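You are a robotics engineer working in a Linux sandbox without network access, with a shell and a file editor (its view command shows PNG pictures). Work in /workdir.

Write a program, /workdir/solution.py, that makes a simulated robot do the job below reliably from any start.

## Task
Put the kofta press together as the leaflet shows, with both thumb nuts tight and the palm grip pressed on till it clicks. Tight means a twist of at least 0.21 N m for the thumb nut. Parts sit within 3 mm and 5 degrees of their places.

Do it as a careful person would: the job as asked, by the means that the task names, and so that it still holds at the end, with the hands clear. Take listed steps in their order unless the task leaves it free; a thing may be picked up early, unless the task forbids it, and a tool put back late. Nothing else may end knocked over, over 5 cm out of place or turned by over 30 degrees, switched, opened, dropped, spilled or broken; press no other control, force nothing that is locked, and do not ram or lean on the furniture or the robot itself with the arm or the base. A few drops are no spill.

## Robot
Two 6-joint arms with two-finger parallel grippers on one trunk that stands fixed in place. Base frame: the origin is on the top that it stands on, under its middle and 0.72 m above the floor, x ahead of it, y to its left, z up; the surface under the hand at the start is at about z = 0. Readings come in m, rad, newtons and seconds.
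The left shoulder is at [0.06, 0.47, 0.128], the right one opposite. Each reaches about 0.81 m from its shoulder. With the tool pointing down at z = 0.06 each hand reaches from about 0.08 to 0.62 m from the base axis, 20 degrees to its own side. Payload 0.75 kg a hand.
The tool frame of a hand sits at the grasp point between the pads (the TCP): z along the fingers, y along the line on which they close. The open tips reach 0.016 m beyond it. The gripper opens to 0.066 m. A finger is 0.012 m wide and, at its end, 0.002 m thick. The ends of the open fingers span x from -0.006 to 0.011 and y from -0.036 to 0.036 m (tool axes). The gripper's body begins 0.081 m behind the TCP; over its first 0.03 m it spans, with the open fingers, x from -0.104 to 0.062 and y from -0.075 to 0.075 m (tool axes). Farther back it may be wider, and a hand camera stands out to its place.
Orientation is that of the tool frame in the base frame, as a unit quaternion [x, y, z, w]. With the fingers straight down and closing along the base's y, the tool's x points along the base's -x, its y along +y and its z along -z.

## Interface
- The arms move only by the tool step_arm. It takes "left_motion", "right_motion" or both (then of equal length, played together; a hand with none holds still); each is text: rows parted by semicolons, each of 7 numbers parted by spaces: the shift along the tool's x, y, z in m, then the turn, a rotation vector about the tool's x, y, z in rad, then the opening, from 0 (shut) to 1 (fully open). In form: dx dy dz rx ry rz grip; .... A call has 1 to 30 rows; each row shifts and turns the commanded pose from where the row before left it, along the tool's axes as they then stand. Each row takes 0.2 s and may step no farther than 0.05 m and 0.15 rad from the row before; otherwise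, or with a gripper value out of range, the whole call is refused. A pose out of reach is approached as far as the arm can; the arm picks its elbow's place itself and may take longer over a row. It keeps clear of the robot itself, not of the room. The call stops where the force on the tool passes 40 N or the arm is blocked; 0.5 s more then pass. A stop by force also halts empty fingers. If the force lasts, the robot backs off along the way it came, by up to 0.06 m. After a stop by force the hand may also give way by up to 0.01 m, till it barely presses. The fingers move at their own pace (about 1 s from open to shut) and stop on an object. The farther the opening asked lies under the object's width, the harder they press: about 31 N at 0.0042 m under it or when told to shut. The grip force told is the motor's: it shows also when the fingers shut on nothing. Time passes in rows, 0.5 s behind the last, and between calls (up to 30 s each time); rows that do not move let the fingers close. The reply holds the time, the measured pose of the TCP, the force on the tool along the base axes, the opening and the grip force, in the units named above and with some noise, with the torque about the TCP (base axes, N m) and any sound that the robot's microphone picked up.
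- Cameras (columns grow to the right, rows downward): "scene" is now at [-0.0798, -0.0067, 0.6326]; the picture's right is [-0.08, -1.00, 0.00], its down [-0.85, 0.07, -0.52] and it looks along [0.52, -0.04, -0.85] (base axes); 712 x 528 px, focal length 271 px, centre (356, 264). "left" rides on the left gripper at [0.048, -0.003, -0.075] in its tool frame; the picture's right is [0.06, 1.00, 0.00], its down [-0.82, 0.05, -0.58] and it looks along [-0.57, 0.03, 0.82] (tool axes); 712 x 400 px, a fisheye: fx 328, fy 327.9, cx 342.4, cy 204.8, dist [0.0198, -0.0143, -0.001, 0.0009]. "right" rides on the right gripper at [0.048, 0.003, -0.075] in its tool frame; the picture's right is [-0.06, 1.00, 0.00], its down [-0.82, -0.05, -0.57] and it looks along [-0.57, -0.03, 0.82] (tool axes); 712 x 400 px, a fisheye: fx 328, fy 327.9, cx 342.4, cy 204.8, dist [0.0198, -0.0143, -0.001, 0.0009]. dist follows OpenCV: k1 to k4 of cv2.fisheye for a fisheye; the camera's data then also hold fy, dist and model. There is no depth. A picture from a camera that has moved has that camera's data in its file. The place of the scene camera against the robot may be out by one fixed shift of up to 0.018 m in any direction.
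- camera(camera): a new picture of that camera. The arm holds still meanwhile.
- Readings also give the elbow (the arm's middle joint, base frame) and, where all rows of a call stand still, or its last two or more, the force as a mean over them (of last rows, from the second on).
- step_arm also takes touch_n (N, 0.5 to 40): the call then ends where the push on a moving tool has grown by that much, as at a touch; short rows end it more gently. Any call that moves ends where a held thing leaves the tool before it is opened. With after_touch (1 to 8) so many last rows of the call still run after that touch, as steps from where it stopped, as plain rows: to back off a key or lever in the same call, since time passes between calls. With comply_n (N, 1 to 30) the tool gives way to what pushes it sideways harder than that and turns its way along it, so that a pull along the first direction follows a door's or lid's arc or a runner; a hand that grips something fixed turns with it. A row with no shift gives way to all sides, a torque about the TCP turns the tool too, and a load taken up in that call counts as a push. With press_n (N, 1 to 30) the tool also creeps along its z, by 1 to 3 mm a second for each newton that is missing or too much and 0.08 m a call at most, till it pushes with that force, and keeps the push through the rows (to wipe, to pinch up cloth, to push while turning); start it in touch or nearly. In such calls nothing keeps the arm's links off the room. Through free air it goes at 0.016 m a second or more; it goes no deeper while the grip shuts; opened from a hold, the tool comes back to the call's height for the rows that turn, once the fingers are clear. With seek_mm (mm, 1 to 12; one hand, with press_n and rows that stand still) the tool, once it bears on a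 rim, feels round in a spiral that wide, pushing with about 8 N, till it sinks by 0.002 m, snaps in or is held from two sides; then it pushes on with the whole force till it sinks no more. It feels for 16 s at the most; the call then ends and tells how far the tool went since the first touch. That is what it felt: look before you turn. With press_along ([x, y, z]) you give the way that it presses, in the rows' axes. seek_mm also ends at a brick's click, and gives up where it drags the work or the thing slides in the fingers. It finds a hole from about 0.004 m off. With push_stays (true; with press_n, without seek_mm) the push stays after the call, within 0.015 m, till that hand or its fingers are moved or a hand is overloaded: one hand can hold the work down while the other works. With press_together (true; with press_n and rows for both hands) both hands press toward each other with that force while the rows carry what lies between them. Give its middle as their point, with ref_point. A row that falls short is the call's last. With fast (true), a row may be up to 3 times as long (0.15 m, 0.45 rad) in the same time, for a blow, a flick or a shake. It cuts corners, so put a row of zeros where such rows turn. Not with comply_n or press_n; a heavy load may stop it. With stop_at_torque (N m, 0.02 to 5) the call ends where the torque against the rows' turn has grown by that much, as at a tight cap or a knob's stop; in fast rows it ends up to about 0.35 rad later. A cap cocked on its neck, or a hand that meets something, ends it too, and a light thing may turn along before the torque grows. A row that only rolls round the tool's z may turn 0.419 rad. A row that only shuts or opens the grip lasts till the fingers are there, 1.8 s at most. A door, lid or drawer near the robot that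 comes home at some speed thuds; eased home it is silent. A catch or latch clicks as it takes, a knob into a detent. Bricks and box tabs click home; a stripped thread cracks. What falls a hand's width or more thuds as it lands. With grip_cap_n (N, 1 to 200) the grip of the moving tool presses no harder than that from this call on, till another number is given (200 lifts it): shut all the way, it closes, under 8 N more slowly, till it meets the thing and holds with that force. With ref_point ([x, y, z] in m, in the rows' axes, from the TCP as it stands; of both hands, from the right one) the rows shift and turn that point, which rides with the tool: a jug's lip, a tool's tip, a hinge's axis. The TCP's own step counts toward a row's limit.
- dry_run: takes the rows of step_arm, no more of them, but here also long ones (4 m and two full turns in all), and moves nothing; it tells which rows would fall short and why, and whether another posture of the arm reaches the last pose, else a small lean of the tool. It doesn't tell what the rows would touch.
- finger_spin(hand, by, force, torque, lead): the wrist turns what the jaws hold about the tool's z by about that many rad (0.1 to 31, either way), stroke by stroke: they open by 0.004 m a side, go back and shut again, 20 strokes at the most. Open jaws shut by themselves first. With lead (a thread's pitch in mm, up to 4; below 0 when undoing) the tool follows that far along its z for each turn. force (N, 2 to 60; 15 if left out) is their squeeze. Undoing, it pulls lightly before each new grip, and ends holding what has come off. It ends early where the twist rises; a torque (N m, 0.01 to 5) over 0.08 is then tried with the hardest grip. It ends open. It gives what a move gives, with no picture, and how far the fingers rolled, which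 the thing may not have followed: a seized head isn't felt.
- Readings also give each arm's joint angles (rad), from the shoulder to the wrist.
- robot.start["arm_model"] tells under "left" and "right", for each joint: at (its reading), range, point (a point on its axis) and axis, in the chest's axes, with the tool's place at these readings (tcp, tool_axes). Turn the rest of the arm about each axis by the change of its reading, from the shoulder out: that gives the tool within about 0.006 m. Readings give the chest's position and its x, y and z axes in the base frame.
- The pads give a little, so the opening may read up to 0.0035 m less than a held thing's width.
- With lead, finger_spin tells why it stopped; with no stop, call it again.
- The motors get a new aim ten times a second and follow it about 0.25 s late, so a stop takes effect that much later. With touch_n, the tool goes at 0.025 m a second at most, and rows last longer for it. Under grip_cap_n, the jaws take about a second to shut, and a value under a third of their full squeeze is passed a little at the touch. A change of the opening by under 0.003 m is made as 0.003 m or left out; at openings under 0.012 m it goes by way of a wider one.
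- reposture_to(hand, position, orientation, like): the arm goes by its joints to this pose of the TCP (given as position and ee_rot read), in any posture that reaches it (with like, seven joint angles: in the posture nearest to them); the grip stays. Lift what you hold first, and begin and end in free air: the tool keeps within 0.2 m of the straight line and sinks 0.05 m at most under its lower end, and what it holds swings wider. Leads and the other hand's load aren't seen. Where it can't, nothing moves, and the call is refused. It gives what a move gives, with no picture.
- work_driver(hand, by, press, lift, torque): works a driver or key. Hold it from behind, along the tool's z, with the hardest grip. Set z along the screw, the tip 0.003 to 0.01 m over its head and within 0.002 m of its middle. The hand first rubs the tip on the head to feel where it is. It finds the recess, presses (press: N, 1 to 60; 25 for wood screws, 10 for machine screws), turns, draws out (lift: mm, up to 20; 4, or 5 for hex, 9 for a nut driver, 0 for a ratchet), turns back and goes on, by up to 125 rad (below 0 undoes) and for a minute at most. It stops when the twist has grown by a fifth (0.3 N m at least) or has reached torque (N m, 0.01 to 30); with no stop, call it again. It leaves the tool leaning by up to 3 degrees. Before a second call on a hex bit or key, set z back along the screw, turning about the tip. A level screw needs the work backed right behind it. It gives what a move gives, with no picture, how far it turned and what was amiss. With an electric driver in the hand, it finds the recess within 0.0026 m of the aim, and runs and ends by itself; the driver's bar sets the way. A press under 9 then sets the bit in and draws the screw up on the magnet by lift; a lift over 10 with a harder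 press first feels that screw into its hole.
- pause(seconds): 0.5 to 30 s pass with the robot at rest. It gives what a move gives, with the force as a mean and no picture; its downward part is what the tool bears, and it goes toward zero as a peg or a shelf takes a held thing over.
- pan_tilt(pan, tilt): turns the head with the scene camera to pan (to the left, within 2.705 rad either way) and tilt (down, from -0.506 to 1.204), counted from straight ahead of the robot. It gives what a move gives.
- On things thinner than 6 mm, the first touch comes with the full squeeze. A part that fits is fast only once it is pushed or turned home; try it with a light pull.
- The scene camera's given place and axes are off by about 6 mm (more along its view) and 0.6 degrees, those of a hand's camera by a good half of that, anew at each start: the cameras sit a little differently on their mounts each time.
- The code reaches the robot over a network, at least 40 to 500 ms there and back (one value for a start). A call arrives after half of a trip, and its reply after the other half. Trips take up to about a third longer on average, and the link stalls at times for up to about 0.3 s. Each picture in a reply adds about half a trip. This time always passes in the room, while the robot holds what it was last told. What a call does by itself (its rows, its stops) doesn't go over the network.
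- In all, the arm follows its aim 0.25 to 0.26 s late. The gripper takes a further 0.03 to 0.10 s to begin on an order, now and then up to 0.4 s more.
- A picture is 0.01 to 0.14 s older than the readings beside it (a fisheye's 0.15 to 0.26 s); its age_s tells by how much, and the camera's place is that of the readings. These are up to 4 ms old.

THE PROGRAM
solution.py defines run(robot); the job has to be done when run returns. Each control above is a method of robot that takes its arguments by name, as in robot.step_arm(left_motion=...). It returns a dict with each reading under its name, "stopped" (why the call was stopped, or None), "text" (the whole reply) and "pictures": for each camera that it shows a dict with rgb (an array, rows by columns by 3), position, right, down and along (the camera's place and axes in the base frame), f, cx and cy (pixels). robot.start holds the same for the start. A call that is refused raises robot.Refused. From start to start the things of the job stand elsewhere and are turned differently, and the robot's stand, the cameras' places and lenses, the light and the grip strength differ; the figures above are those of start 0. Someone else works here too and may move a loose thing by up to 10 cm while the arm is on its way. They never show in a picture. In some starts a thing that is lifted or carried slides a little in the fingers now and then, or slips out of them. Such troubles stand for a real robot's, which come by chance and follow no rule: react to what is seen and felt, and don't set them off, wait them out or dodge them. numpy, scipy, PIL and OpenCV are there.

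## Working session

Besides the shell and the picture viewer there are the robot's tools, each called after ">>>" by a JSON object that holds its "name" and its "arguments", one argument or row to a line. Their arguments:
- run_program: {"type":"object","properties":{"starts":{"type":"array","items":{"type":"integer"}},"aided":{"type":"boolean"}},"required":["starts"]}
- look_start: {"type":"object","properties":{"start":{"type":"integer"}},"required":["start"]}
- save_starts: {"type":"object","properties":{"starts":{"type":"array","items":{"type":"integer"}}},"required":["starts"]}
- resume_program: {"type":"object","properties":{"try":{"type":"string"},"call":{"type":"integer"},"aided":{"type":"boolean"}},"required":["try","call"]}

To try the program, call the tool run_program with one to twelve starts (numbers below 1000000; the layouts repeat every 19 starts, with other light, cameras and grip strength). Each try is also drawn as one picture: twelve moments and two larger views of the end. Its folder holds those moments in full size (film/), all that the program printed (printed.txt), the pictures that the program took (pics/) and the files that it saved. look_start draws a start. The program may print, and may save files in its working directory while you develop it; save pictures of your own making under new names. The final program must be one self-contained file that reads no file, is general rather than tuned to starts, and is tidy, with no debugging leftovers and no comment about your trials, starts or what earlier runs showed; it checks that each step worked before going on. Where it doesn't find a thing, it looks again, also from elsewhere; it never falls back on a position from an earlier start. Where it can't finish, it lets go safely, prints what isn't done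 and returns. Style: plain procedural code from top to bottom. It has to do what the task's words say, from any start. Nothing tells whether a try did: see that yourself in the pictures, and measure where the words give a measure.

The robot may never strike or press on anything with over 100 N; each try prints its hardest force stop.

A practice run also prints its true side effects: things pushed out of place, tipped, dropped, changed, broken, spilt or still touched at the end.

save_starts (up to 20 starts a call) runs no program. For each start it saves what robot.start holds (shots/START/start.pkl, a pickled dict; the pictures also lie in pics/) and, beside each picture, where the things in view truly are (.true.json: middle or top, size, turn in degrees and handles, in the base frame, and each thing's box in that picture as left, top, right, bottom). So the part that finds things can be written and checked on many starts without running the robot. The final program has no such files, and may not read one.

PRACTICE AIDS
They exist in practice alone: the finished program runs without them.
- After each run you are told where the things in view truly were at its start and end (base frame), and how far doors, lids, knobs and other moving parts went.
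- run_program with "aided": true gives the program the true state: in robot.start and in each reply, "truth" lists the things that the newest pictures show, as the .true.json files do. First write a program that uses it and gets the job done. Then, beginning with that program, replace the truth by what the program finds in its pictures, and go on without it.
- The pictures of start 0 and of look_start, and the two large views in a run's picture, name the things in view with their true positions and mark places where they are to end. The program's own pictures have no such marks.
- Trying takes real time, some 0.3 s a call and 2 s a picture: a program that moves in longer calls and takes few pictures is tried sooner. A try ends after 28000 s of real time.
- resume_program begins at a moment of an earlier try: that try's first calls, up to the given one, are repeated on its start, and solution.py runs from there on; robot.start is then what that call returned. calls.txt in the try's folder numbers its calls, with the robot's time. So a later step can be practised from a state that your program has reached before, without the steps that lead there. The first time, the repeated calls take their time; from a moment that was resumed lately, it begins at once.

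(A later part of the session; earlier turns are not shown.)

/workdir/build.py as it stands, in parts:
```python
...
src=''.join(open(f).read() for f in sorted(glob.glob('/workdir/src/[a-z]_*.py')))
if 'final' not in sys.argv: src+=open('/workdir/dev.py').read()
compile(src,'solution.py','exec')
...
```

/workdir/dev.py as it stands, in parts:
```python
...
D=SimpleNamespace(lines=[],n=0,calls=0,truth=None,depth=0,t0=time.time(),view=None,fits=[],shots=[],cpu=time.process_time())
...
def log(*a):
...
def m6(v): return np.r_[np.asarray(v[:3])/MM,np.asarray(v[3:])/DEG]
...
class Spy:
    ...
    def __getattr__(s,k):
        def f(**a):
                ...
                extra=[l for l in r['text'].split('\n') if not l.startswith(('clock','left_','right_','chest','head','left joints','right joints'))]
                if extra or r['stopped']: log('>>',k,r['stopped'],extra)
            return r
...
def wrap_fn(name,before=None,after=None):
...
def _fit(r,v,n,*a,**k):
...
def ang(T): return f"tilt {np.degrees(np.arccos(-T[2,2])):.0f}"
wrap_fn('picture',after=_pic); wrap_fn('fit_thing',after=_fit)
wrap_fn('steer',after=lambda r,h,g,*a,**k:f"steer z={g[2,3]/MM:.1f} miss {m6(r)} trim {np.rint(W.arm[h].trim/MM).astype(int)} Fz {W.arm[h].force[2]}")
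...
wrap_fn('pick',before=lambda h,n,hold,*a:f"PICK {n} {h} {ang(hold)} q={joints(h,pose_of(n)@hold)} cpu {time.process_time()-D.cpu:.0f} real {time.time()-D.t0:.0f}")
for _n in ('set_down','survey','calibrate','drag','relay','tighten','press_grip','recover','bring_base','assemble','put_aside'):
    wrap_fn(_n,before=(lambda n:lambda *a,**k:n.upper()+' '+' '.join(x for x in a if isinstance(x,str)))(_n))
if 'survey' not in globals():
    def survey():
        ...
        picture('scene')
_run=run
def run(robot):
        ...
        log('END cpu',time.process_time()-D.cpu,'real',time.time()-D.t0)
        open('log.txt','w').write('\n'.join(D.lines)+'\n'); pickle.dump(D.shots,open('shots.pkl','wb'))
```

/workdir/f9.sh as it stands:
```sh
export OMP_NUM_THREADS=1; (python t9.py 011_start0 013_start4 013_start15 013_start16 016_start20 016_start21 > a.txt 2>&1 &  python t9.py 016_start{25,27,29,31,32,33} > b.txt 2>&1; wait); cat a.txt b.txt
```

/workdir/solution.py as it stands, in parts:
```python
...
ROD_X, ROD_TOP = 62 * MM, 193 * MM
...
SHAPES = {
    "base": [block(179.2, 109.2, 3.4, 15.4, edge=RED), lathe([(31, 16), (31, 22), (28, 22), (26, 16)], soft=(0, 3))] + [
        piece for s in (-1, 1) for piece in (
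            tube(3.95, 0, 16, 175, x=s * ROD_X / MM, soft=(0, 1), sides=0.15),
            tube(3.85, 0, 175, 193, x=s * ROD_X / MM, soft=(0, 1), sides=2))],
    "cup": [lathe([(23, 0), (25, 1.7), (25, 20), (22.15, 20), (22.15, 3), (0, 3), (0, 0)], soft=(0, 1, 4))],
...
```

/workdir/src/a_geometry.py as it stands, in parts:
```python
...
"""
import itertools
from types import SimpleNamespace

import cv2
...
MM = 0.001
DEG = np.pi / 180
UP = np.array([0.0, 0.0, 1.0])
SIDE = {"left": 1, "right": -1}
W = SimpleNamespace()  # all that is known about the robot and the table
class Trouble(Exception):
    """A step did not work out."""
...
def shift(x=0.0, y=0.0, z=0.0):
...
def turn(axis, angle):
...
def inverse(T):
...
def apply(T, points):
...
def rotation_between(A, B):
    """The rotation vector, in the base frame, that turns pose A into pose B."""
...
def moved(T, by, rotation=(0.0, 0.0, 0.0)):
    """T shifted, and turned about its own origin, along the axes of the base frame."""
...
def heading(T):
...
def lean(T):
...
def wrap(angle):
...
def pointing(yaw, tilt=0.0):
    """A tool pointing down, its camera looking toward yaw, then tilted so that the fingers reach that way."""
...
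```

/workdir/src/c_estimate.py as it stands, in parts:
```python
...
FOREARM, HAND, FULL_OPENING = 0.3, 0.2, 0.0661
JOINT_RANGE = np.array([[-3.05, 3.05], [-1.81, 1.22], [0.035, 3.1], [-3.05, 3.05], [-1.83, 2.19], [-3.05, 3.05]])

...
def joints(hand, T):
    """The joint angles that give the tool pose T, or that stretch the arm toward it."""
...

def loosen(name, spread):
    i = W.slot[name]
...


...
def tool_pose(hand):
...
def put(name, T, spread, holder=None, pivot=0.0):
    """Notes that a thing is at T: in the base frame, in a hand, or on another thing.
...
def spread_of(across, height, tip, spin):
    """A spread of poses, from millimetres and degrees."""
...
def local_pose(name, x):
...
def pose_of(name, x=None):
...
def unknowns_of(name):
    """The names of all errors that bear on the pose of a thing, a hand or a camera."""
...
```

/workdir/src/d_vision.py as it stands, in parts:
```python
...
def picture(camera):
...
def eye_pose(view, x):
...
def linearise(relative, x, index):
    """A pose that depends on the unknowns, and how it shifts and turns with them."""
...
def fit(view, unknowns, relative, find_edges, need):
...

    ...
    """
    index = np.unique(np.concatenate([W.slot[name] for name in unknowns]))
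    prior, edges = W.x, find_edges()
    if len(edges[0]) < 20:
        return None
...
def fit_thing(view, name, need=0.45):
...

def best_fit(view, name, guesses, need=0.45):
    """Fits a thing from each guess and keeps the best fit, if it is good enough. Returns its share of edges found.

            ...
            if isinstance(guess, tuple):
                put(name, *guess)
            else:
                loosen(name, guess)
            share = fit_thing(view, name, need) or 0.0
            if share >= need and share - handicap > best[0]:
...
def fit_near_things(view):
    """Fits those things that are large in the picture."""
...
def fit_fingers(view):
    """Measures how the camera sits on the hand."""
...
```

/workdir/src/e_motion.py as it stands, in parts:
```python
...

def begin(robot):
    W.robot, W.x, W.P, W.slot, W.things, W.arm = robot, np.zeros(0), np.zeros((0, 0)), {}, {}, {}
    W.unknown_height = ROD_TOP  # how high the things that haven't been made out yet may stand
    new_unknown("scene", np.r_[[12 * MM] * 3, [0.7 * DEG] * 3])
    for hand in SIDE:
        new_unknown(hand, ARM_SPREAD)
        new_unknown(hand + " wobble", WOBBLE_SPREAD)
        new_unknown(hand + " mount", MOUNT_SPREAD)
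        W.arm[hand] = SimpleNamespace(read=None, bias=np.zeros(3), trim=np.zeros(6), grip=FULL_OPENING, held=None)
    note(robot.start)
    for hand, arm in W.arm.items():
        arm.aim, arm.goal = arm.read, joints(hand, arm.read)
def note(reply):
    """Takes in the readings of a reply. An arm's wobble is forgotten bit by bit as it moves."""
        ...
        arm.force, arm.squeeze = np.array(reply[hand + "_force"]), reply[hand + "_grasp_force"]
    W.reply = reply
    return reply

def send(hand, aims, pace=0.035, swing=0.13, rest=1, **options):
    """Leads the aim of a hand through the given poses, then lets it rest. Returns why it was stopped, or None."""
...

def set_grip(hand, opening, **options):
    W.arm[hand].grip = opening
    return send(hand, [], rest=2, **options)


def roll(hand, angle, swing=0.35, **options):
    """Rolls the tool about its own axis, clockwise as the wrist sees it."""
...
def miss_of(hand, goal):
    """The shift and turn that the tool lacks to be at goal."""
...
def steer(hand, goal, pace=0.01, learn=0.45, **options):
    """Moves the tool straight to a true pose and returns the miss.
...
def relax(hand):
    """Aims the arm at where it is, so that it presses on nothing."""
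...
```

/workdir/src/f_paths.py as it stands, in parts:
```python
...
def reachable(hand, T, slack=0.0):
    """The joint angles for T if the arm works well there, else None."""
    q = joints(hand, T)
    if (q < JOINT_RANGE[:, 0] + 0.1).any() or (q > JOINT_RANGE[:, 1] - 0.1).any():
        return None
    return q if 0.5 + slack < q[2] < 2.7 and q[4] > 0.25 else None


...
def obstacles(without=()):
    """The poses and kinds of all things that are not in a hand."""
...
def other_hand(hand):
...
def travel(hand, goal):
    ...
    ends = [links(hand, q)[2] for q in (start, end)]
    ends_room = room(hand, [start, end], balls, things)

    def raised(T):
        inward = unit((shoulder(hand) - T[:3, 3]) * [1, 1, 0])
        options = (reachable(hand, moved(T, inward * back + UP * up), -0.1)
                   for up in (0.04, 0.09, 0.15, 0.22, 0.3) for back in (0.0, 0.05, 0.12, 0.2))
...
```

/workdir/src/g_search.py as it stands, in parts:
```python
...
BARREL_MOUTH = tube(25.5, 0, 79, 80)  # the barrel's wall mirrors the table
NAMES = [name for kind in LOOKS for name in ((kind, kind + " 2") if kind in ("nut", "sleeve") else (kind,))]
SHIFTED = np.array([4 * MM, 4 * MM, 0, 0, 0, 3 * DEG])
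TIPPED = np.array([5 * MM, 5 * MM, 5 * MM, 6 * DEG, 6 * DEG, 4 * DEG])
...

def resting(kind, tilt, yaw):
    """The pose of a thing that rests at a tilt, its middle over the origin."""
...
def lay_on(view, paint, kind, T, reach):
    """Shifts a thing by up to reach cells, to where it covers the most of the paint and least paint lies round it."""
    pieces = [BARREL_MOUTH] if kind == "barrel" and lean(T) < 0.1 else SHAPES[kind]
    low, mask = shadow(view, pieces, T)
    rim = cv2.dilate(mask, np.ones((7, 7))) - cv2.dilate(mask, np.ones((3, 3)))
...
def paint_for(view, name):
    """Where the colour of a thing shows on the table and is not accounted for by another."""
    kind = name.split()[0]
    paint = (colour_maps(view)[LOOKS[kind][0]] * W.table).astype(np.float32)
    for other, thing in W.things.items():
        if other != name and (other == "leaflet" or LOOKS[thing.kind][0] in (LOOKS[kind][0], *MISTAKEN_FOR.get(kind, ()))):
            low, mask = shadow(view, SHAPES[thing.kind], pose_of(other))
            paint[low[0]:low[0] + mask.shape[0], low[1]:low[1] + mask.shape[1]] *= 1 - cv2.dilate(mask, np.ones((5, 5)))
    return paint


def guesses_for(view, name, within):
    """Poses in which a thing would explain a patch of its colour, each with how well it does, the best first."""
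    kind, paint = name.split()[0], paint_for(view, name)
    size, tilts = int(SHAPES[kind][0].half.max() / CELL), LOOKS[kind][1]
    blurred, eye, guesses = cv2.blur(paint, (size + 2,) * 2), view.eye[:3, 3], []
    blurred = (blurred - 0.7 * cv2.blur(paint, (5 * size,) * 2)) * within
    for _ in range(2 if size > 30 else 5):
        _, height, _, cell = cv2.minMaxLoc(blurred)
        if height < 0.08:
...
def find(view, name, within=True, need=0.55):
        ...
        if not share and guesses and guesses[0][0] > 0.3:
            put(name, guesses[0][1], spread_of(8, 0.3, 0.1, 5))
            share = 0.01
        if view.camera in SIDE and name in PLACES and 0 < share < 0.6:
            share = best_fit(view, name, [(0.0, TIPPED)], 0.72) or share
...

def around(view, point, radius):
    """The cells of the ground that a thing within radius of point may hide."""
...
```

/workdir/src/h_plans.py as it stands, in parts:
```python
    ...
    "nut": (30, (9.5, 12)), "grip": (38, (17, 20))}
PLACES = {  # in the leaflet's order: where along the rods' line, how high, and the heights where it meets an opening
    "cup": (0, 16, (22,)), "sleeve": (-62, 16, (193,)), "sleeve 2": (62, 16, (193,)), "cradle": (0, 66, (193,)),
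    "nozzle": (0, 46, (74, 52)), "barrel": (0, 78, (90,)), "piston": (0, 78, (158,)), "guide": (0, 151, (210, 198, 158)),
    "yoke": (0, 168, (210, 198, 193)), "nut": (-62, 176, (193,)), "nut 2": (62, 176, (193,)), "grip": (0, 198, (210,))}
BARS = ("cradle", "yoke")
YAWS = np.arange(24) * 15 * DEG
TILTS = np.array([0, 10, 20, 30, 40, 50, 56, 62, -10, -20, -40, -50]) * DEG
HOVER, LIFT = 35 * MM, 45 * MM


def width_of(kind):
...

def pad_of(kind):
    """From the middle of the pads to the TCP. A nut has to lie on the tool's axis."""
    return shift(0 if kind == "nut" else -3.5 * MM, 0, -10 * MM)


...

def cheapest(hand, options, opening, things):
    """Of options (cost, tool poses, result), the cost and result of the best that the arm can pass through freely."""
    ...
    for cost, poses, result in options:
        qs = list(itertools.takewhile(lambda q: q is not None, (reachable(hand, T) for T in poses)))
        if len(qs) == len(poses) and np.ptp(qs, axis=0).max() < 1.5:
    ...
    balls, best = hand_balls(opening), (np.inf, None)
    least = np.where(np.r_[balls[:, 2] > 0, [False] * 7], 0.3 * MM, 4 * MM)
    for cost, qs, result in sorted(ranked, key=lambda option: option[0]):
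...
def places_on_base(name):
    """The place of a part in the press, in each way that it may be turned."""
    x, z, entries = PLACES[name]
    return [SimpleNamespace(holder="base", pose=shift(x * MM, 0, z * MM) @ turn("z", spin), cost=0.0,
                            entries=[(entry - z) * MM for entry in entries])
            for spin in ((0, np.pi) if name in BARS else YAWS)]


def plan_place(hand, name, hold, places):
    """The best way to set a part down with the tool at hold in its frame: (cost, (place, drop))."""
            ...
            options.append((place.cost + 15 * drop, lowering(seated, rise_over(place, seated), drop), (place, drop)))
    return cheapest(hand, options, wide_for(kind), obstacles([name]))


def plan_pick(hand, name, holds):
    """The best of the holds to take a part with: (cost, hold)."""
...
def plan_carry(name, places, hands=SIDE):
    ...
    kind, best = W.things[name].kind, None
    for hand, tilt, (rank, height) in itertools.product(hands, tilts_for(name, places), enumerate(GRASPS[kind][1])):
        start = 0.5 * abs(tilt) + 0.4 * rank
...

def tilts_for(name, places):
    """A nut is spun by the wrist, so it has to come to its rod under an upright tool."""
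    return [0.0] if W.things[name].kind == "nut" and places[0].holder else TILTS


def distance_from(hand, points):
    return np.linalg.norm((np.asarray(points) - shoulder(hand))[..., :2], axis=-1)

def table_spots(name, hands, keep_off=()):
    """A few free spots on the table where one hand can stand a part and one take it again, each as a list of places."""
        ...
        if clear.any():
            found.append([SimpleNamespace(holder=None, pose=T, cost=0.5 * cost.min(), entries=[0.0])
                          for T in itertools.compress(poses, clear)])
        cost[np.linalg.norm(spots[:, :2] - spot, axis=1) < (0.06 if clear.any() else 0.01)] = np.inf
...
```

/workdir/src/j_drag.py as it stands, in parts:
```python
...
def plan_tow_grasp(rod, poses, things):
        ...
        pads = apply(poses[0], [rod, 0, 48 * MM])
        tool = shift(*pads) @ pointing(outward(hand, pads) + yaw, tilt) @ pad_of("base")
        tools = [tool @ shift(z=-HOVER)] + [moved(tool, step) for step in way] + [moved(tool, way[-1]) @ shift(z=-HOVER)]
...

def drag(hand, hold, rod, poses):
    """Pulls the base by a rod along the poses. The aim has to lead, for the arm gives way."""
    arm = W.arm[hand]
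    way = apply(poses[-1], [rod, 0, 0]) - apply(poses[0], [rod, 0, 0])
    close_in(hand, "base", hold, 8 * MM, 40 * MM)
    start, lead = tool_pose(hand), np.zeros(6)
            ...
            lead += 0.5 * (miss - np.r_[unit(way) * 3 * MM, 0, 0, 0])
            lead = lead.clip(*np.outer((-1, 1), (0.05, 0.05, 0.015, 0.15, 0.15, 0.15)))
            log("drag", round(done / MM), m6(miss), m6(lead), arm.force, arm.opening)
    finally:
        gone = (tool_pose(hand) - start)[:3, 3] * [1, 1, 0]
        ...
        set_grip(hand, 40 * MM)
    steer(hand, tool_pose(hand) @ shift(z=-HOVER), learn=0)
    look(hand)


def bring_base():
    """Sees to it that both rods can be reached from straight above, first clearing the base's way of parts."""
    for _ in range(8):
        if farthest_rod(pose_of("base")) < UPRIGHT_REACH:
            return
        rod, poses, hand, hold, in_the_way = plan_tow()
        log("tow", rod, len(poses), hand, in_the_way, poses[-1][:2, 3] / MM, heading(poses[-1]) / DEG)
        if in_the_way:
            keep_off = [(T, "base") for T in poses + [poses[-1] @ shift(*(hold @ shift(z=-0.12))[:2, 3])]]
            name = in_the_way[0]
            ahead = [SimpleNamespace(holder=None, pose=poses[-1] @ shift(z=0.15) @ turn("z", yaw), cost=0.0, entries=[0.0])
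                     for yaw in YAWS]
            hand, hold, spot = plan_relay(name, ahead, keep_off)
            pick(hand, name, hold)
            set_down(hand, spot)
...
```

```bash
cd /workdir; python - <<'E'
def edit(p,*pairs):
    s=open(p).read()
    for a,b in pairs:
        assert a in s,(p,a[:60])
        s=s.replace(a,b)
    open(p,'w').write(s)
edit('src/c_estimate.py',('''def loosen(''','''def index_of(unknowns):
    return np.unique(np.concatenate([W.slot[name] for name in unknowns]))


def loosen('''))
edit('src/d_vision.py',
('''    index = np.unique(np.concatenate([W.slot[name] for name in unknowns]))
    prior, edges = W.x, find_edges()
''','''    index, prior, edges = index_of(unknowns), W.x, find_edges()
'''),
('''def best_fit(''','''def tie_to(view, name):
    """Lets a thing that was just made out share the errors of the camera that saw it."""
    T = pose_of(name)
    seen = inverse(eye_pose(view, W.x)) @ T

    def on_its_floor(x):
        eye = eye_pose(view, x)
        way, ray = (eye @ seen - T)[:3, 3], (eye @ seen - eye)[:3, 3]
        return moved(T, way - ray * way[2] / ray[2], rotation_between(T, eye @ seen) * UP)

    sharing = np.eye(len(W.x))
    sharing[W.slot[name]] += linearise(on_its_floor, W.x, index_of(unknowns_of(view.camera)))[1]
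    W.P = sharing @ W.P @ sharing.T


def best_fit('''),
('''                put(name, *guess)
''','''                put(name, *guess)
                if W.things[name].holder is None:
                    tie_to(view, name)
'''))
edit('src/e_motion.py',
('''def begin(robot):
    W.robot, W.x, W.P, W.slot, W.things, W.arm = robot, np.zeros(0), np.zeros((0, 0)), {}, {}, {}
    W.unknown_height = ROD_TOP  # how high the things that haven't been made out yet may stand
''','''def start_estimate():
    W.x, W.P, W.slot, W.things = np.zeros(0), np.zeros((0, 0)), {}, {}
    W.unknown_height = ROD_TOP  # how high the things that haven't been made out yet may stand
'''),
('''        W.arm[hand] = SimpleNamespace(read=None, bias=np.zeros(3), trim=np.zeros(6), grip=FULL_OPENING, held=None)
    note(robot.start)
''','''

def begin(robot):
    W.robot, W.clicked = robot, False
    W.arm = {hand: SimpleNamespace(read=None, bias=np.zeros(3), trim=np.zeros(6), grip=FULL_OPENING, held=None)
             for hand in SIDE}
    start_estimate()
    note(robot.start)
'''),
('''    W.reply = reply
''','''        arm.twist = reply[hand + "_torque"][2]
    W.clicked |= bool(re.search("heard:.*(snap|click)", reply["text"]))
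'''),
('''def set_grip(hand, opening, **options):
    W.arm[hand].grip = opening
    return send(hand, [], rest=2, **options)
''','''def set_grip(hand, opening, squeeze=200):
    W.arm[hand].grip = opening
    send(hand, [], rest=2, grip_cap_n=squeeze)
'''))
edit('src/a_geometry.py',('import itertools\n','import itertools\nimport re\n'))
edit('src/f_paths.py',
('''    """The joint angles for T if the arm works well there, else None."""
    q = joints(hand, T)
    if (q < JOINT_RANGE[:, 0] + 0.1).any() or (q > JOINT_RANGE[:, 1] - 0.1).any():
        return None
    return q if 0.5 + slack < q[2] < 2.7 and q[4] > 0.25 else None
''','''    """The joint angles for T if the arm works well there, or no more than slack from where it does; else None."""
    q = joints(hand, T)
    return q if (q > EASY_RANGE[:, 0] - slack).all() and (q < EASY_RANGE[:, 1] + slack).all() else None
'''),
("UP * up), -0.1)","UP * up), 0.08)"),
('''    ends_room =''','''    ends_room ='''))
edit('src/c_estimate.py',("JOINT_RANGE = np.array([[-3.05, 3.05], [-1.81, 1.22], [0.035, 3.1], [-3.05, 3.05], [-1.83, 2.19], [-3.05, 3.05]])",
"EASY_RANGE = np.array([[-2.9, 2.9], [-1.68, 1.09], [0.5, 2.7], [-2.9, 2.9], [0.25, 2.06], [-2.9, 2.9]])"))
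edit('src/g_search.py',
('''NAMES = [name for kind in LOOKS for name in ((kind, kind + " 2") if kind in ("nut", "sleeve") else (kind,))]
''','''TWINS = ("sleeve", "nut")
NAMES = [kind + number for kind in LOOKS for number in ("", " 2")[:1 + (kind in TWINS)]]
'''),
('''    pieces = [BARREL_MOUTH] if kind == "barrel" and lean(T) < 0.1 else SHAPES[kind]
    low,''','''    pieces = coloured_pieces(kind, T)
    low,'''),
('''def resting(''','''def coloured_pieces(kind, T):
    return [BARREL_MOUTH] if kind == "barrel" and lean(T) < 0.1 else SHAPES[kind]


def resting('''),
('''            put(name, guesses[0][1], spread_of(8, 0.3, 0.1, 5))
''','''            put(name, guesses[0][1], spread_of(8, 0.3, 0.1, 5))
            tie_to(view, name)
'''),
("name in PLACES and 0 < share","name in PARTS and 0 < share"),
('''def around(''','''def is_gone(view, name):
    """Whether the bare table shows where a thing should be."""
    bare, T = colour_maps(view)["table"], pose_of(name)
    low, mask = shadow(view, coloured_pieces(W.things[name].kind, T), T)
    return (bare[low[0]:low[0] + mask.shape[0], low[1]:low[1] + mask.shape[1]] * mask).sum() > 0.5 * mask.sum() + 1


def around('''))
edit('src/h_plans.py',
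('''PLACES = {  # in the leaflet's order: where along the rods' line, how high, and the heights where it meets an opening
    "cup": (0, 16, (22,)), "sleeve": (-62, 16, (193,)), "sleeve 2": (62, 16, (193,)), "cradle": (0, 66, (193,)),
    "nozzle": (0, 46, (74, 52)), "barrel": (0, 78, (90,)), "piston": (0, 78, (158,)), "guide": (0, 151, (210, 198, 158)),
    "yoke": (0, 168, (210, 198, 193)), "nut": (-62, 176, (193,)), "nut 2": (62, 176, (193,)), "grip": (0, 198, (210,))}
''','''PLACES = {  # in the leaflet's order: how high each part comes to rest, and the heights where it meets an opening
    "cup": (16, (22,)), "sleeve": (16, (193,)), "cradle": (66, (193,)), "nozzle": (46, (74, 52)), "barrel": (78, (90,)),
    "piston": (78, (158,)), "guide": (151, (210, 198, 158)), "yoke": (168, (210, 198, 193)), "nut": (184, (193,)),
    "grip": (199, (210,))}
PARTS = [name for kind in PLACES for name in NAMES if name.split()[0] == kind]
'''),
('''    """From the middle of the pads to the TCP. A nut has to lie on the tool's axis."""
    return shift(0 if kind == "nut" else -3.5 * MM, 0, -10 * MM)
''','''XXX'''),
('''def pad_of(kind):
XXX

''',''),
("HOVER, LIFT = 35 * MM, 45 * MM\n","HOVER, LIFT = 35 * MM, 45 * MM\nPAD = shift(-3.5 * MM, 0, -10 * MM)  # from the middle of the pads to the TCP\n"),
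("pad_of(kind)","PAD"),
("def cheapest(hand, options, opening, things):","def cheapest(hand, options, opening, things, slack=0.0):"),
("(reachable(hand, T) for T in poses)","(reachable(hand, T, slack) for T in poses)"),
("0.3 * MM, 4 * MM)","0.3 * MM, 4 * MM) - 0.02 * slack"),
('''    x, z, entries = PLACES[name]
    return [SimpleNamespace(holder="base", pose=shift(x * MM, 0, z * MM) @ turn("z", spin), cost=0.0,
                            entries=[(entry - z) * MM for entry in entries])
            for spin in ((0, np.pi) if name in BARS else YAWS)]


def plan_place(hand, name, hold, places):''','''    kind = name.split()[0]
    z, entries = PLACES[kind]
    taken = [thing.anchor[0, 3] for other, thing in W.things.items() if other != name and thing.kind == kind and thing.holder]
    return [SimpleNamespace(holder="base", pose=shift(x, 0, z * MM) @ turn("z", spin), cost=0.0,
                            entries=[(entry - z) * MM for entry in entries])
            for x in ((-ROD_X, ROD_X) if kind in TWINS else (0.0,)) if x not in taken
            for spin in ((0, np.pi) if kind in BARS else YAWS)]


def is_seated(name):
    if name not in W.things or W.things[name].holder != "base":
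        return False
    T = local_pose(name, W.x)
    return T[2, 3] < (PLACES[W.things[name].kind][0] + 3) * MM and lean(T) < 4 * DEG


def plan_place(hand, name, hold, places, slack=0.0):'''),
("wide_for(kind), obstacles([name]))\n\n\ndef plan_pick","wide_for(kind), obstacles([name]), slack)\n\n\ndef plan_pick"),
("tilts_for(name, places), enumerate","TILTS, enumerate"),
('''def tilts_for(name, places):
    """A nut is spun by the wrist, so it has to come to its rod under an upright tool."""
    return [0.0] if W.things[name].kind == "nut" and places[0].holder else TILTS


''',''),
('''def table_spots(''','''def on_table(T, cost=0.0):
    return SimpleNamespace(holder=None, pose=T, cost=cost, entries=[0.0])


def table_spots('''),
('''            found.append([SimpleNamespace(holder=None, pose=T, cost=0.5 * cost.min(), entries=[0.0])
                          for T in itertools.compress(poses, clear)])''','''            found.append([on_table(T, 0.5 * cost.min()) for T in itertools.compress(poses, clear)])'''))
edit('src/j_drag.py',
('pad_of("base")','shift(PAD[0, 3])'),
('''    close_in(hand, "base", hold, 8 * MM, 40 * MM)''','''    close_in(hand, "base", hold, 8 * MM, 40 * MM)'''),
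("(0.05, 0.05, 0.015,","(0.07, 0.07, 0.015,"),
('''            log("drag", round(done / MM), m6(miss), m6(lead), arm.force, arm.opening)
''',''),
('''        log("tow", rod, len(poses), hand, in_the_way, poses[-1][:2, 3] / MM, heading(poses[-1]) / DEG)
''',''),
('''            ahead = [SimpleNamespace(holder=None, pose=poses[-1] @ shift(z=0.15) @ turn("z", yaw), cost=0.0, entries=[0.0])
                     for yaw in YAWS]
            hand, hold, spot = plan_relay(name, ahead, keep_off)
''','''            locate(name)
            ahead = [on_table(poses[-1] @ shift(z=0.15) @ turn("z", yaw)) for yaw in YAWS]
            hand, hold, spot = plan_relay(name, ahead, keep_off)
'''),
('''    steer(hand, tool_pose(hand) @ shift(z=-HOVER), learn=0)
    look(hand)
''','''    steer(hand, tool_pose(hand) @ shift(z=-HOVER), learn=0)
    locate_base()
'''),
('''            drag(hand, hold, rod, poses)
''','''            drag(hand, hold, rod, poses)
    raise Trouble("the base doesn't come within reach")
'''),("for _ in range(8):\n        if farthest","for _ in range(10):\n        if farthest"))
E
git mv 2>/dev/null; mv src/j_drag.py src/k_drag.py; mv src/i_skills.py old/i_skills_013.py; mv src/k_job.py old/k_job_013.py
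cat > src/i_locate.py <<'E'


# ---------------------------------------------------------------- keeping track of things

VIEWS = [(yaw, tilt) for yaw in (0, 40, -40, 80, -80) for tilt in (0, 20, 40, -15)]
SWEEP = [(0.35, 0), (0.15, 0.2), (0.15, -0.2), (0.35, 0.35), (0.35, -0.35), (0.58, 0), (0.58, 0.35), (0.58, -0.35),
         (0.3, 0.58), (0.3, -0.58)]


def scene_view():
    for hand in SIDE:
        park(hand)
    return picture("scene")


def close_view(point, name, skip=0):
    """A picture of a point from close by. Each skip gives another viewpoint."""
    hands = sorted(SIDE, key=lambda hand: abs(distance_from(hand, point) - 0.4))
    first = 4 * skip % len(VIEWS)
    return visit(hands, point, (0.22, 0.28, 0.34), VIEWS[first:] + VIEWS[:first], [name])


def fit_base(view):
    """Fits the base, which may have been pushed. Returns its share of edges found."""
    return best_fit(view, "base", [(0.0, 0 * SHIFTED), (0.1, SHIFTED), (0.22, 7 * SHIFTED)])


def review(view, names):
    """Finds again those of the things that are lost or have left their places. Returns whether one is missing."""
    for name in names:
        if name not in W.things or (W.things[name].holder is None and is_gone(view, name)):
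            if not find(view, name):
                W.things.pop(name, None)
    return any(name not in W.things for name in names)


def review_table():
    view = scene_view()
    if fit_base(view) < 0.55:
        former = heading(pose_of("base"))
        find(view, "base")
        if abs(wrap(heading(pose_of("base")) - former)) > np.pi / 2:
            W.things["base"].anchor = W.things["base"].anchor @ turn("z", np.pi)
    if "leaflet" not in W.things or is_gone(view, "leaflet"):
        find_leaflet(view)
    review(view, NAMES[1:])


def locate_base():
    for skip in range(3):
        view = close_view(pose_of("base")[:3, 3] + UP * 0.1, "base", skip)
        if view and fit_base(view) > 0.55:
            return view
        review_table()
    raise Trouble("the base can't be made out")


def find_on_base(view, name, highest=0.2, need=0.6):
    """Looks for a part at its place in the press, and on the way down to it. Returns the share of its edges found."""
    return best_fit(view, name, [
        (0.06 * (height > 0), (moved(place.pose, UP * height), spread_of(1.5, 3, 2, 1), "base", middle_of(name.split()[0])[2]))
        for place in places_on_base(name)[::len(YAWS)]
        for height in np.arange(0, min(highest, place.entries[0]) + 5 * MM, 9 * MM)], need)


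def sweep_for(name):
    """Looks over the table with the hands' cameras, for a part that the head doesn't see."""
    for x, y in SWEEP:
        view = close_view(np.array([x, y, 0.06]), name)
        if view and find(view, name) > 0.55:
            return
        W.things.pop(name, None)


def locate(name):
    """Makes sure from close by of how a part lies, and that the things round it are still there."""
    for attempt in range(5):
        if name not in W.things:
            review_table() if attempt < 2 else sweep_for(name)
        point = centre_of(name) if name in W.things else None
        view = None if point is None else close_view(point, name, attempt)
        if view:
            fit_base(view)
            on_base = W.things[name].holder == "base"
            share = find_on_base(view, name) if on_base else find(view, name, around(view, point, 0.13))
            if share > 0.55 or (share and attempt):
                near = [other for other in NAMES[1:] if other in W.things and np.linalg.norm(centre_of(other) - point) < 0.22]
                if review(view, [other for other in near if other != name]):
                    review_table()
                return
            if not share:
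                del W.things[name]
    raise Trouble(f"the {name} can't be found")
E
cat > src/j_skills.py <<'E'


# ---------------------------------------------------------------- picking and setting down

HOLD_SPREAD = np.array([1 * MM, 0.4 * MM, 1 * MM, 0.7 * DEG, 0.8 * DEG, 1.5 * DEG])
SLID_SPREAD = np.array([3 * MM, 0.5 * MM, 4 * MM, 2 * DEG, 6 * DEG, 3 * DEG])


def check_hold(hand):
    arm = W.arm[hand]
    if abs(arm.opening - width_of(W.things[arm.held].kind)) > 6 * MM:
        raise Trouble(f"the {arm.held} has left the fingers")


def fit_held(view):
    """Measures afresh how a part sits in the fingers, in which it may have slid."""
    arm = W.arm[view.camera]
    check_hold(view.camera)
    best_fit(view, arm.held, [(handicap, (arm.seat, spread, view.camera, arm.pads)) for handicap, spread in (
        (0.0, HOLD_SPREAD), (0.08, SLID_SPREAD), (0.2, 2.5 * SLID_SPREAD))])
    if np.abs(W.x[W.slot[arm.held]] / HOLD_SPREAD).max() > 2.5:
        arm.seat = local_pose(arm.held, W.x)


def look(hand, name=None):
    """Takes a picture with a hand, and fits the base, what the hand holds and the named thing, which has to be there."""
    view, before = picture(hand), pose_of("base")
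    if W.arm[hand].held:
        fit_held(view)
    share = fit_base(view)
    if name not in (None, "base"):
        share = best_fit(view, name, [(0.0, 0 * SHIFTED), (0.1, SHIFTED)])
    if name and not share:
        raise Trouble(f"the {name} is not where it was")
    if np.abs(pose_of("base") - before)[:3].dot([ROD_X, 0, 0, 1]).max() > 15 * MM:
        raise Trouble("the base has moved")


def close_in(hand, name, hold, width, opening, squeeze=200):
    """Takes the tool to hold in a thing's frame, looking on the way, and shuts the fingers on the given width."""
    arm = W.arm[hand]
    park(other_hand(hand))
    arm.grip = FULL_OPENING

    def grasp(back=0.0):
        return pose_of(name) @ hold @ shift(z=-back)

    travel(hand, grasp(HOVER))
    loosen(name, spread_of(1.5, 0, 0, 1))
    look(hand, name)
    arm.grip = opening
    for back in (25 * MM, 18 * MM):
        steer(hand, grasp(back))
    look(hand, name)
    for back in (14, 12, 11, 10, 9.5):
        miss = steer(hand, grasp(back * MM))
        if abs(miss[:3] @ grasp()[:3, 1]) < 0.2 * (opening - width):
            break
    for back in (4 * MM, 0):
        steer(hand, grasp(back))
    set_grip(hand, 0, squeeze)
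    if abs(arm.opening - width + 1.5 * MM) > 4 * MM:
        raise Trouble(f"the {name} is not between the fingers")


def rise(hand, way):
    """Lifts the tool straight up, as far as the arm reaches."""
    start = tool_pose(hand)
    for up in np.linspace(0, way, int(way / 0.05) + 2)[1:]:
        if reachable(hand, moved(start, UP * up), 0.12) is not None:
            steer(hand, moved(start, UP * up), pace=0.015, learn=0)


def lift_clear(hand):
    """Lifts what a hand holds off the table, or out of the press."""
    T = pose_of(W.arm[hand].held)
    spot = apply(inverse(pose_of("base")), T[:3, 3])
    in_press = abs(spot[0]) < ROD_X + 0.015 and abs(spot[1]) < 0.015
    rise(hand, max(0.01, PLACES[W.things[W.arm[hand].held].kind][1][0] * MM + 0.02 - T[2, 3]) if in_press else LIFT)


def take_hold(hand, name, hold):
    arm, kind = W.arm[hand], W.things[name].kind
    close_in(hand, name, hold, width_of(kind), wide_for(kind))
    arm.held, arm.pads, arm.came_from = name, (hold @ inverse(PAD))[2, 3], pose_of(name)
    local = inverse(tool_pose(hand)) @ pose_of(name)
    arm.seat = moved(local, [0, -apply(local, UP * arm.pads)[1], 0])
    put(name, arm.seat, HOLD_SPREAD, hand, arm.pads)


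def pick(hand, name, hold):
    take_hold(hand, name, hold)
    lift_clear(hand)
    look(hand)


def above(hand, place, height):
    """The tool pose that holds a part at a height over its place."""
    return moved(goal_of(place) @ inverse(local_pose(W.arm[hand].held, W.x)), UP * height)


def height_over(hand, place):
    return -miss_of(hand, above(hand, place, 0))[2]


def line_up(hand, place):
    """Brings a part to just above the first opening on its way."""
    entry = place.entries[0]
    for height in [*np.arange(height_over(hand, place), entry + 12 * MM, -0.04)[1:], entry + 12 * MM, entry + 8 * MM]:
        steer(hand, above(hand, place, height))
    look(hand, place.holder)
    for height in (6, 5, 4, 3.5, 3, 2.5, 2):
        if np.hypot(*steer(hand, above(hand, place, entry + height * MM))[:2]) < 0.7 * MM:
            break
    if place.holder:
        look(hand, place.holder)


def lower(hand, place, drop):
    """Lowers a part to drop above its place. Where it snags, it is eased and then felt in."""
    height, entry, snags = place.entries[0], place.entries[0], 0
    while height > drop - 1 * MM:
        near = any(-8 * MM < height - edge < 12 * MM for edge in place.entries)
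        height = max(drop - 1.5 * MM, height - (4 * MM if near else 12 * MM))
        miss = steer(hand, above(hand, place, height), learn=0 if near or snags or height < drop else 0.3)
        if miss[2] < -6 * MM and place.holder:
            snags += 1
            steer(hand, above(hand, place, height - miss[2] + 2 * MM), learn=0)
            look(hand)
            height = height_over(hand, place)
            is_guided = height < entry - 4 * MM
            if snags == 1 and is_guided:
                set_grip(hand, 0, 5)
            elif snags == 1:
                line_up(hand, place)
            elif snags == 2:
                send(hand, [], rest=3, press_n=6, seek_mm=3, press_along=list(-W.arm[hand].aim[2, :3]))
                W.arm[hand].aim = W.arm[hand].read
                look(hand)
                height = height_over(hand, place)
            elif is_guided:
                return
            else:
                raise Trouble(f"the {W.arm[hand].held} doesn't go in")


def press_home(hand, place):
    """Pushes the palm grip straight down till it clicks. The aim leads ever more, for the arm gives way."""
    lead, most = np.zeros(6), np.array([8 * MM, 8 * MM, 45 * MM, 0.08, 0.08, 0])
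    W.clicked = False
    while not W.clicked and lead[2] > -most[2] and W.arm[hand].force[2] < 35:
        height = height_over(hand, place)
        if lead[2] < -18 * MM and height > 7 * MM:
            raise Trouble("the palm grip doesn't go on the stem")
        goal = above(hand, place, max(height - 5 * MM, -10 * MM))
        steer(hand, moved(goal, lead[:3], lead[3:]), learn=0)
        lead = (lead + 0.4 * miss_of(hand, goal) - [0, 0, 1 * MM, 0, 0, 0]).clip(-most, most)


def let_go(hand, place):
    """Opens the fingers, draws the hand off and looks where the part has come to rest."""
    arm = W.arm[hand]
    name, kind = arm.held, W.things[arm.held].kind
    relax(hand)
    look(hand)
    height, clear = height_over(hand, place), rise_over(place, above(hand, place, 0))
    set_grip(hand, wide_for(kind))
    put(name, place.pose, spread_of(1.5, 1, 1, 1), place.holder, arm.pads)
    arm.held = None
    rise(hand, 0.03)
    view = picture(hand)
    fit_base(view)
    if not place.holder:
        fit_thing(view, name)
    elif not find_on_base(view, name, height, 0.5) and height > 2.5 * MM:
        put(name, moved(place.pose, UP * max(height, 4 * MM)), spread_of(1.5, 3, 2, 1), place.holder, arm.pads)
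    rise(hand, max(0.005, clear - height - 0.03))


def set_down(hand, places):
    """Takes what a hand holds to the best of the places and leaves it there."""
    name = W.arm[hand].held
    hold = inverse(local_pose(name, W.x))
    way = plan_place(hand, name, hold, places)[1] or plan_place(hand, name, hold, places, 0.09)[1]
    if way is None:
        raise Trouble(f"there is no way to set the {name} down")
    place, drop = way
    travel(hand, above(hand, place, rise_over(place, above(hand, place, 0))))
    look(hand, place.holder)
    line_up(hand, place)
    if name == "grip" and place.holder:
        press_home(hand, place)
    else:
        lower(hand, place, drop)
    let_go(hand, place)


def put_aside(hand):
    """Stands what a hand holds on a free spot of the table, or lays it back."""
    arm = W.arm[hand]
    lift_clear(hand)
    look(hand)
    places = [place for spot in table_spots(arm.held, (hand, hand)) for place in spot]
    set_down(hand, places + [on_table(arm.came_from, 5.0)] * int(arm.came_from[2, 3] < 0.06))


def recover():
    """Gets both hands empty and clear after a step has gone wrong, and looks what has changed."""
    slipped = []
    for hand, arm in W.arm.items():
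        relax(hand)
        if arm.held:
            set_grip(hand, 0)
            if abs(arm.opening - width_of(W.things[arm.held].kind)) < 6 * MM:
                put_aside(hand)
                continue
            slipped.append(arm.held)
            del W.things[arm.held]
            arm.held = None
        if arm.grip == 0:
            set_grip(hand, min(FULL_OPENING, arm.opening + 12 * MM))
        if tool_pose(hand)[2, 3] < 0.26:
            rise(hand, 0.04)
    for name in slipped:
        find_on_base(locate_base(), name)
    if "base" in W.things:
        review_table()
E
cat > src/l_nuts.py <<'E'


# ---------------------------------------------------------------- the thumb nuts

PITCH = 1.25 * MM
STROKE = 2.7  # how far the wrist rolls to either side
NEAR_YOKE = 177.8 * MM  # the first nut waits here, for alone it would rock the yoke
TIGHT, LEAST_TIGHT = 0.4, 0.31  # twists as read, with the wrist's friction in them


def nut_grasp(name, angle):
    """The hand that stands best over a nut, and its hold on it with the wrist rolled by angle."""
    T = pose_of(name)
    hand = min(SIDE, key=lambda hand: distance_from(hand, T[:3, 3]))
    tool = shift(*T[:3, 3] + UP * 18.5 * MM) @ pointing(outward(hand, T[:3, 3])) @ turn("z", angle)
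    if reachable(hand, tool, 0.12) is None:
        raise Trouble(f"the {name} can't be reached from above")
    return hand, inverse(T) @ tool


def note_nut(name, height):
    put(name, shift(W.things[name].anchor[0, 3], 0, height), spread_of(0.4, 0.8, 0.3, 0), "base")


def height_of(name):
    return local_pose(name, W.x)[2, 3]


def take_nut(name, angle, squeeze):
    note_nut(name, height_of(name))
    hand, hold = nut_grasp(name, angle)
    close_in(hand, name, hold, width_of("nut"), 42 * MM, squeeze)
    return hand


def run_down(name, lowest):
    """Spins a nut down its rod, stroke by stroke, till it is snug or at the height lowest."""
    hand = take_nut(name, -STROKE, 14)
    for _ in range(16):
        wanted = np.clip((height_of(name) - lowest) / PITCH * 2 * np.pi, 0, 2 * STROKE)
        start = joints(hand, W.arm[hand].read)[5]
        stopped = roll(hand, wanted, stop_at_torque=0.13)
        turned = abs(joints(hand, W.arm[hand].read)[5] - start)
        note_nut(name, height_of(name) - turned / (2 * np.pi) * PITCH)
        set_grip(hand, 42 * MM)
        if wanted < 2 * STROKE and not stopped or stopped and height_of(name) < NEAR_YOKE + 1 * MM:
            return rise(hand, HOVER)
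        roll(hand, -turned)
        look(hand, name)
        for _ in range(3):
            if np.abs(steer(hand, pose_of(name) @ nut_grasp(name, -STROKE)[1])[:3]).max() < 1 * MM:
                break
        set_grip(hand, 0, 14)
    raise Trouble(f"the {name} doesn't run down")


def tighten(name):
    """Twists a nut till it is tight, or the fingers can do no more. Returns the twist, and how far it turned."""
    hand, twists, turned = take_nut(name, -STROKE, 200), [0.0], 0.0
    while turned < 2 * STROKE - 0.1 and twists[-1] < TIGHT:
        step = 0.02 if twists[-1] > 0.16 else 0.05
        send(hand, [W.arm[hand].aim @ turn("z", step)], rest=3)
        twists.append(W.arm[hand].twist)
        turned += step
        if len(twists) > 10 and max(twists[:-8]) > max(0.2, *twists[-8:]):
            break
    relax(hand)
    set_grip(hand, 42 * MM)
    rise(hand, HOVER)
    return max(twists), turned


def fasten():
    """Runs both nuts down, then tightens them in turn till neither gives any more."""
    for name, lowest in (("nut", NEAR_YOKE), ("nut 2", 173 * MM)):
        if height_of(name) > NEAR_YOKE + 0.5 * MM:
            run_down(name, lowest)
    firm = 0
    for name in ("nut 2", "nut") * 4:
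        twist, turned = tighten(name)
        firm = 0 if twist < LEAST_TIGHT else firm + 1 if turned < 0.35 else 1
        if firm == 3:
            return
    raise Trouble("the nuts don't get tight")
E
cat > src/m_job.py <<'E'


# ---------------------------------------------------------------- the job

def calibrate(hand):
    """Learns the errors of an arm by looking at the base and the things round it from several sides."""
    seen = 0
    for yaw, tilt in ((0, 10), (45, 10), (-45, 10), (0, 35)):
        view = visit([hand], pose_of("base")[:3, 3] + UP * 0.05, (0.34, 0.4, 0.46),
                     [(yaw, tilt + more) for more in (0, 10, 20)], W.things)
        if view:
            fit_fingers(view)
            if (fit_thing(view, "base", 0.55) or 0) >= 0.55:
                fit_near_things(view)
                seen += 1
    if seen < 2:
        raise Trouble(f"the {hand} hand doesn't see the base")


def survey():
    """Finds all things with the head, calibrates the arms on them, and checks each part from close by."""
    start_estimate()
    note(W.robot.pan_tilt(pan=0.0, tilt=1.0))
    view = scene_view()
    W.table = table_top(view)
    find_leaflet(view)
    clearest = find(view, "base")
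    if clearest < 0.55:
        raise Trouble("the base can't be found")
    review(view, NAMES[1:])
    W.unknown_height = 0.085 if "piston" in W.things else 0.135
    for hand in SIDE:
        calibrate(hand)
    if (fit_thing(scene_view(), "base") or 0) < clearest - 0.2:
        raise Trouble("the base was moved")
    for name in sorted(PARTS, key=lambda name: centre_of(name)[1] if name in W.things else 1.0):
        locate(name)
    W.unknown_height = 0.0


def assemble(name):
    """Brings a part to its place: by way of the table, if no one grasp serves for taking and fitting it."""
    for _ in range(5):
        bring_base()
        if not is_seated(name):
            locate(name)
        if is_seated(name):
            return
        places, kind = places_on_base(name), W.things[name].kind
        plan = plan_carry(name, places)
        if not plan and kind in ("sleeve", "barrel") and lean(pose_of(name)) > 1:  # both ends are alike
            put(name, pose_of(name) @ shift(*2 * middle_of(kind)) @ turn("y", np.pi), spread_of(2, 0.3, 0.1, 2))
            plan = plan_carry(name, places)
        hand, hold, places = (*plan[1:], places) if plan else plan_relay(name, places)
        pick(hand, name, hold)
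        set_down(hand, places)
    raise Trouble(f"the {name} isn't in its place")


def click_grip():
    """Presses the palm grip once more if it went on without a click."""
    assemble("grip")
    if not W.clicked:
        places = places_on_base("grip")
        plan = plan_carry("grip", places)
        if plan:
            take_hold(plan[1], "grip", plan[2])
            place = min(places, key=lambda place: np.linalg.norm(rotation_between(goal_of(place), pose_of("grip"))))
            press_home(plan[1], place)
            let_go(plan[1], place)
    if not W.clicked:
        raise Trouble("the palm grip hasn't clicked")


def succeeds(step, *arguments, tries=6):
    """Tries a step several times, getting clear in between."""
    for _ in range(tries):
        try:
            step(*arguments)
            return True
        except (Trouble, W.robot.Refused) as trouble:
            print(f"Trouble: {trouble}")
            if step is not recover:
                succeeds(recover, tries=3)
    return False


def run(robot):
    begin(robot)
    steps = [("finding the parts", survey)] + [(f"fitting the {name}", assemble, name) for name in PARTS[:-1]]
    steps += [("tightening the nuts", fasten), ("pressing on the palm grip", click_grip)]
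    while steps and succeeds(*steps[0][1:]):
        del steps[0]
    for hand in SIDE:
        succeeds(park, hand, tries=2)
    print("Not done: " + ", ".join(step[0] for step in steps) if steps else "The press is assembled.")
E
python - <<'E'
s=open('/workdir/dev.py').read()
a=s.index("if 'survey' not in globals()"); b=s.index('_run=run')
s=s[:a]+s[b:]
s=s.replace("('set_down','survey','calibrate','drag','relay','tighten','press_grip','recover','bring_base','assemble','put_aside')","('set_down','survey','calibrate','drag','tighten','run_down','press_home','recover','assemble','put_aside','locate','review_table','sweep_for','locate_base','lower','let_go','hand_over')")
s=s.replace("wrap_fn('picture',after=_pic); wrap_fn('fit_thing',after=_fit)","""def _best(r,v,n,gs,*a,**k):
    D.inside=False
    if D.view is v and gs:
        if n in W.things and (r or n!='base'): _fit(r,v,n)
        elif n not in W.things: D.fits.append(n+':none;')
_bf=best_fit
def best_fit(*a,**k):
    D.inside=True
    return _bf(*a,**k)
D.inside=False
wrap_fn('picture',after=_pic); wrap_fn('fit_thing',after=lambda *a,**k:None if D.inside else _fit(*a,**k)); wrap_fn('best_fit',after=_best)
wrap_fn('tighten',after=lambda r,n:f"tight {n} {r}")
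wrap_fn('roll',after=lambda r,h,a,**k:f"roll {a:.2f} twist {W.arm[h].twist} {bool(r)}")
wrap_fn('plan_tow',after=lambda r:f"TOW {r[0]} {len(r[1])} {r[2]} {r[4]}")""")
s=s.replace("if extra or r['stopped']: log('>>',k,r['stopped'],extra)","if extra or r['stopped']: log('>>',k,extra)\n                if k=='step_arm' and any(v.count(';')==3 and v.startswith(('0.000000 0.000000 0.000000','-0.000000 ','0.000000 -0.0')) for v in a.values() if isinstance(v,str)): log('twist',r['left_torque'][2],r['right_torque'][2])")
s=s.replace("open('log.txt','w')","print('cpu',round(time.process_time()-D.cpu)); open('log.txt','w')")
open('/workdir/dev.py','w').write(s)
E
python build.py; python -m pyflakes solution.py 2>&1 | head; bash f9.sh
```

```text
2053 lines
python3.13: No module named pyflakes
011_start0 15s L[10. -2.]y2 rest:0.38/0.01
013_start4 15s L[-1. 17.]y0 rest:0.42/0.01
013_start15 10s L[-19.  -2.]y-1 rest:0.49/0.01 barrel:0.54/0.01
013_start16 11s L[-23.   1.]y-1 rest:0.51/0.01
016_start20 9s L[18. 14.]y0 rest:0.44/0.01
016_start21 8s L[4. 9.]y-0 rest:0.49/0.56
016_start25 14s L[-11.  19.]y0 rest:0.39/0.01 sleeve 2:BAD0.49/0.01[-268 -395 -15]t90
016_start27 13s L[-9. -5.]y-1 rest:0.48/0.01
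016_start29 8s L[16.  7.]y1 board:0.86/0.01 rest:0.42/0.01 barrel:0.55/0.01
016_start31 9s L[ 4. -9.]y0 rest:0.38/0.01 sleeve 2:0.56/0.60
016_start32 9s L[4. 1.]y0 rest:0.39/0.01 sleeve 2:0.33/0.59
016_start33 12s L[-3.  0.]y1 rest:0.50/0.01
```

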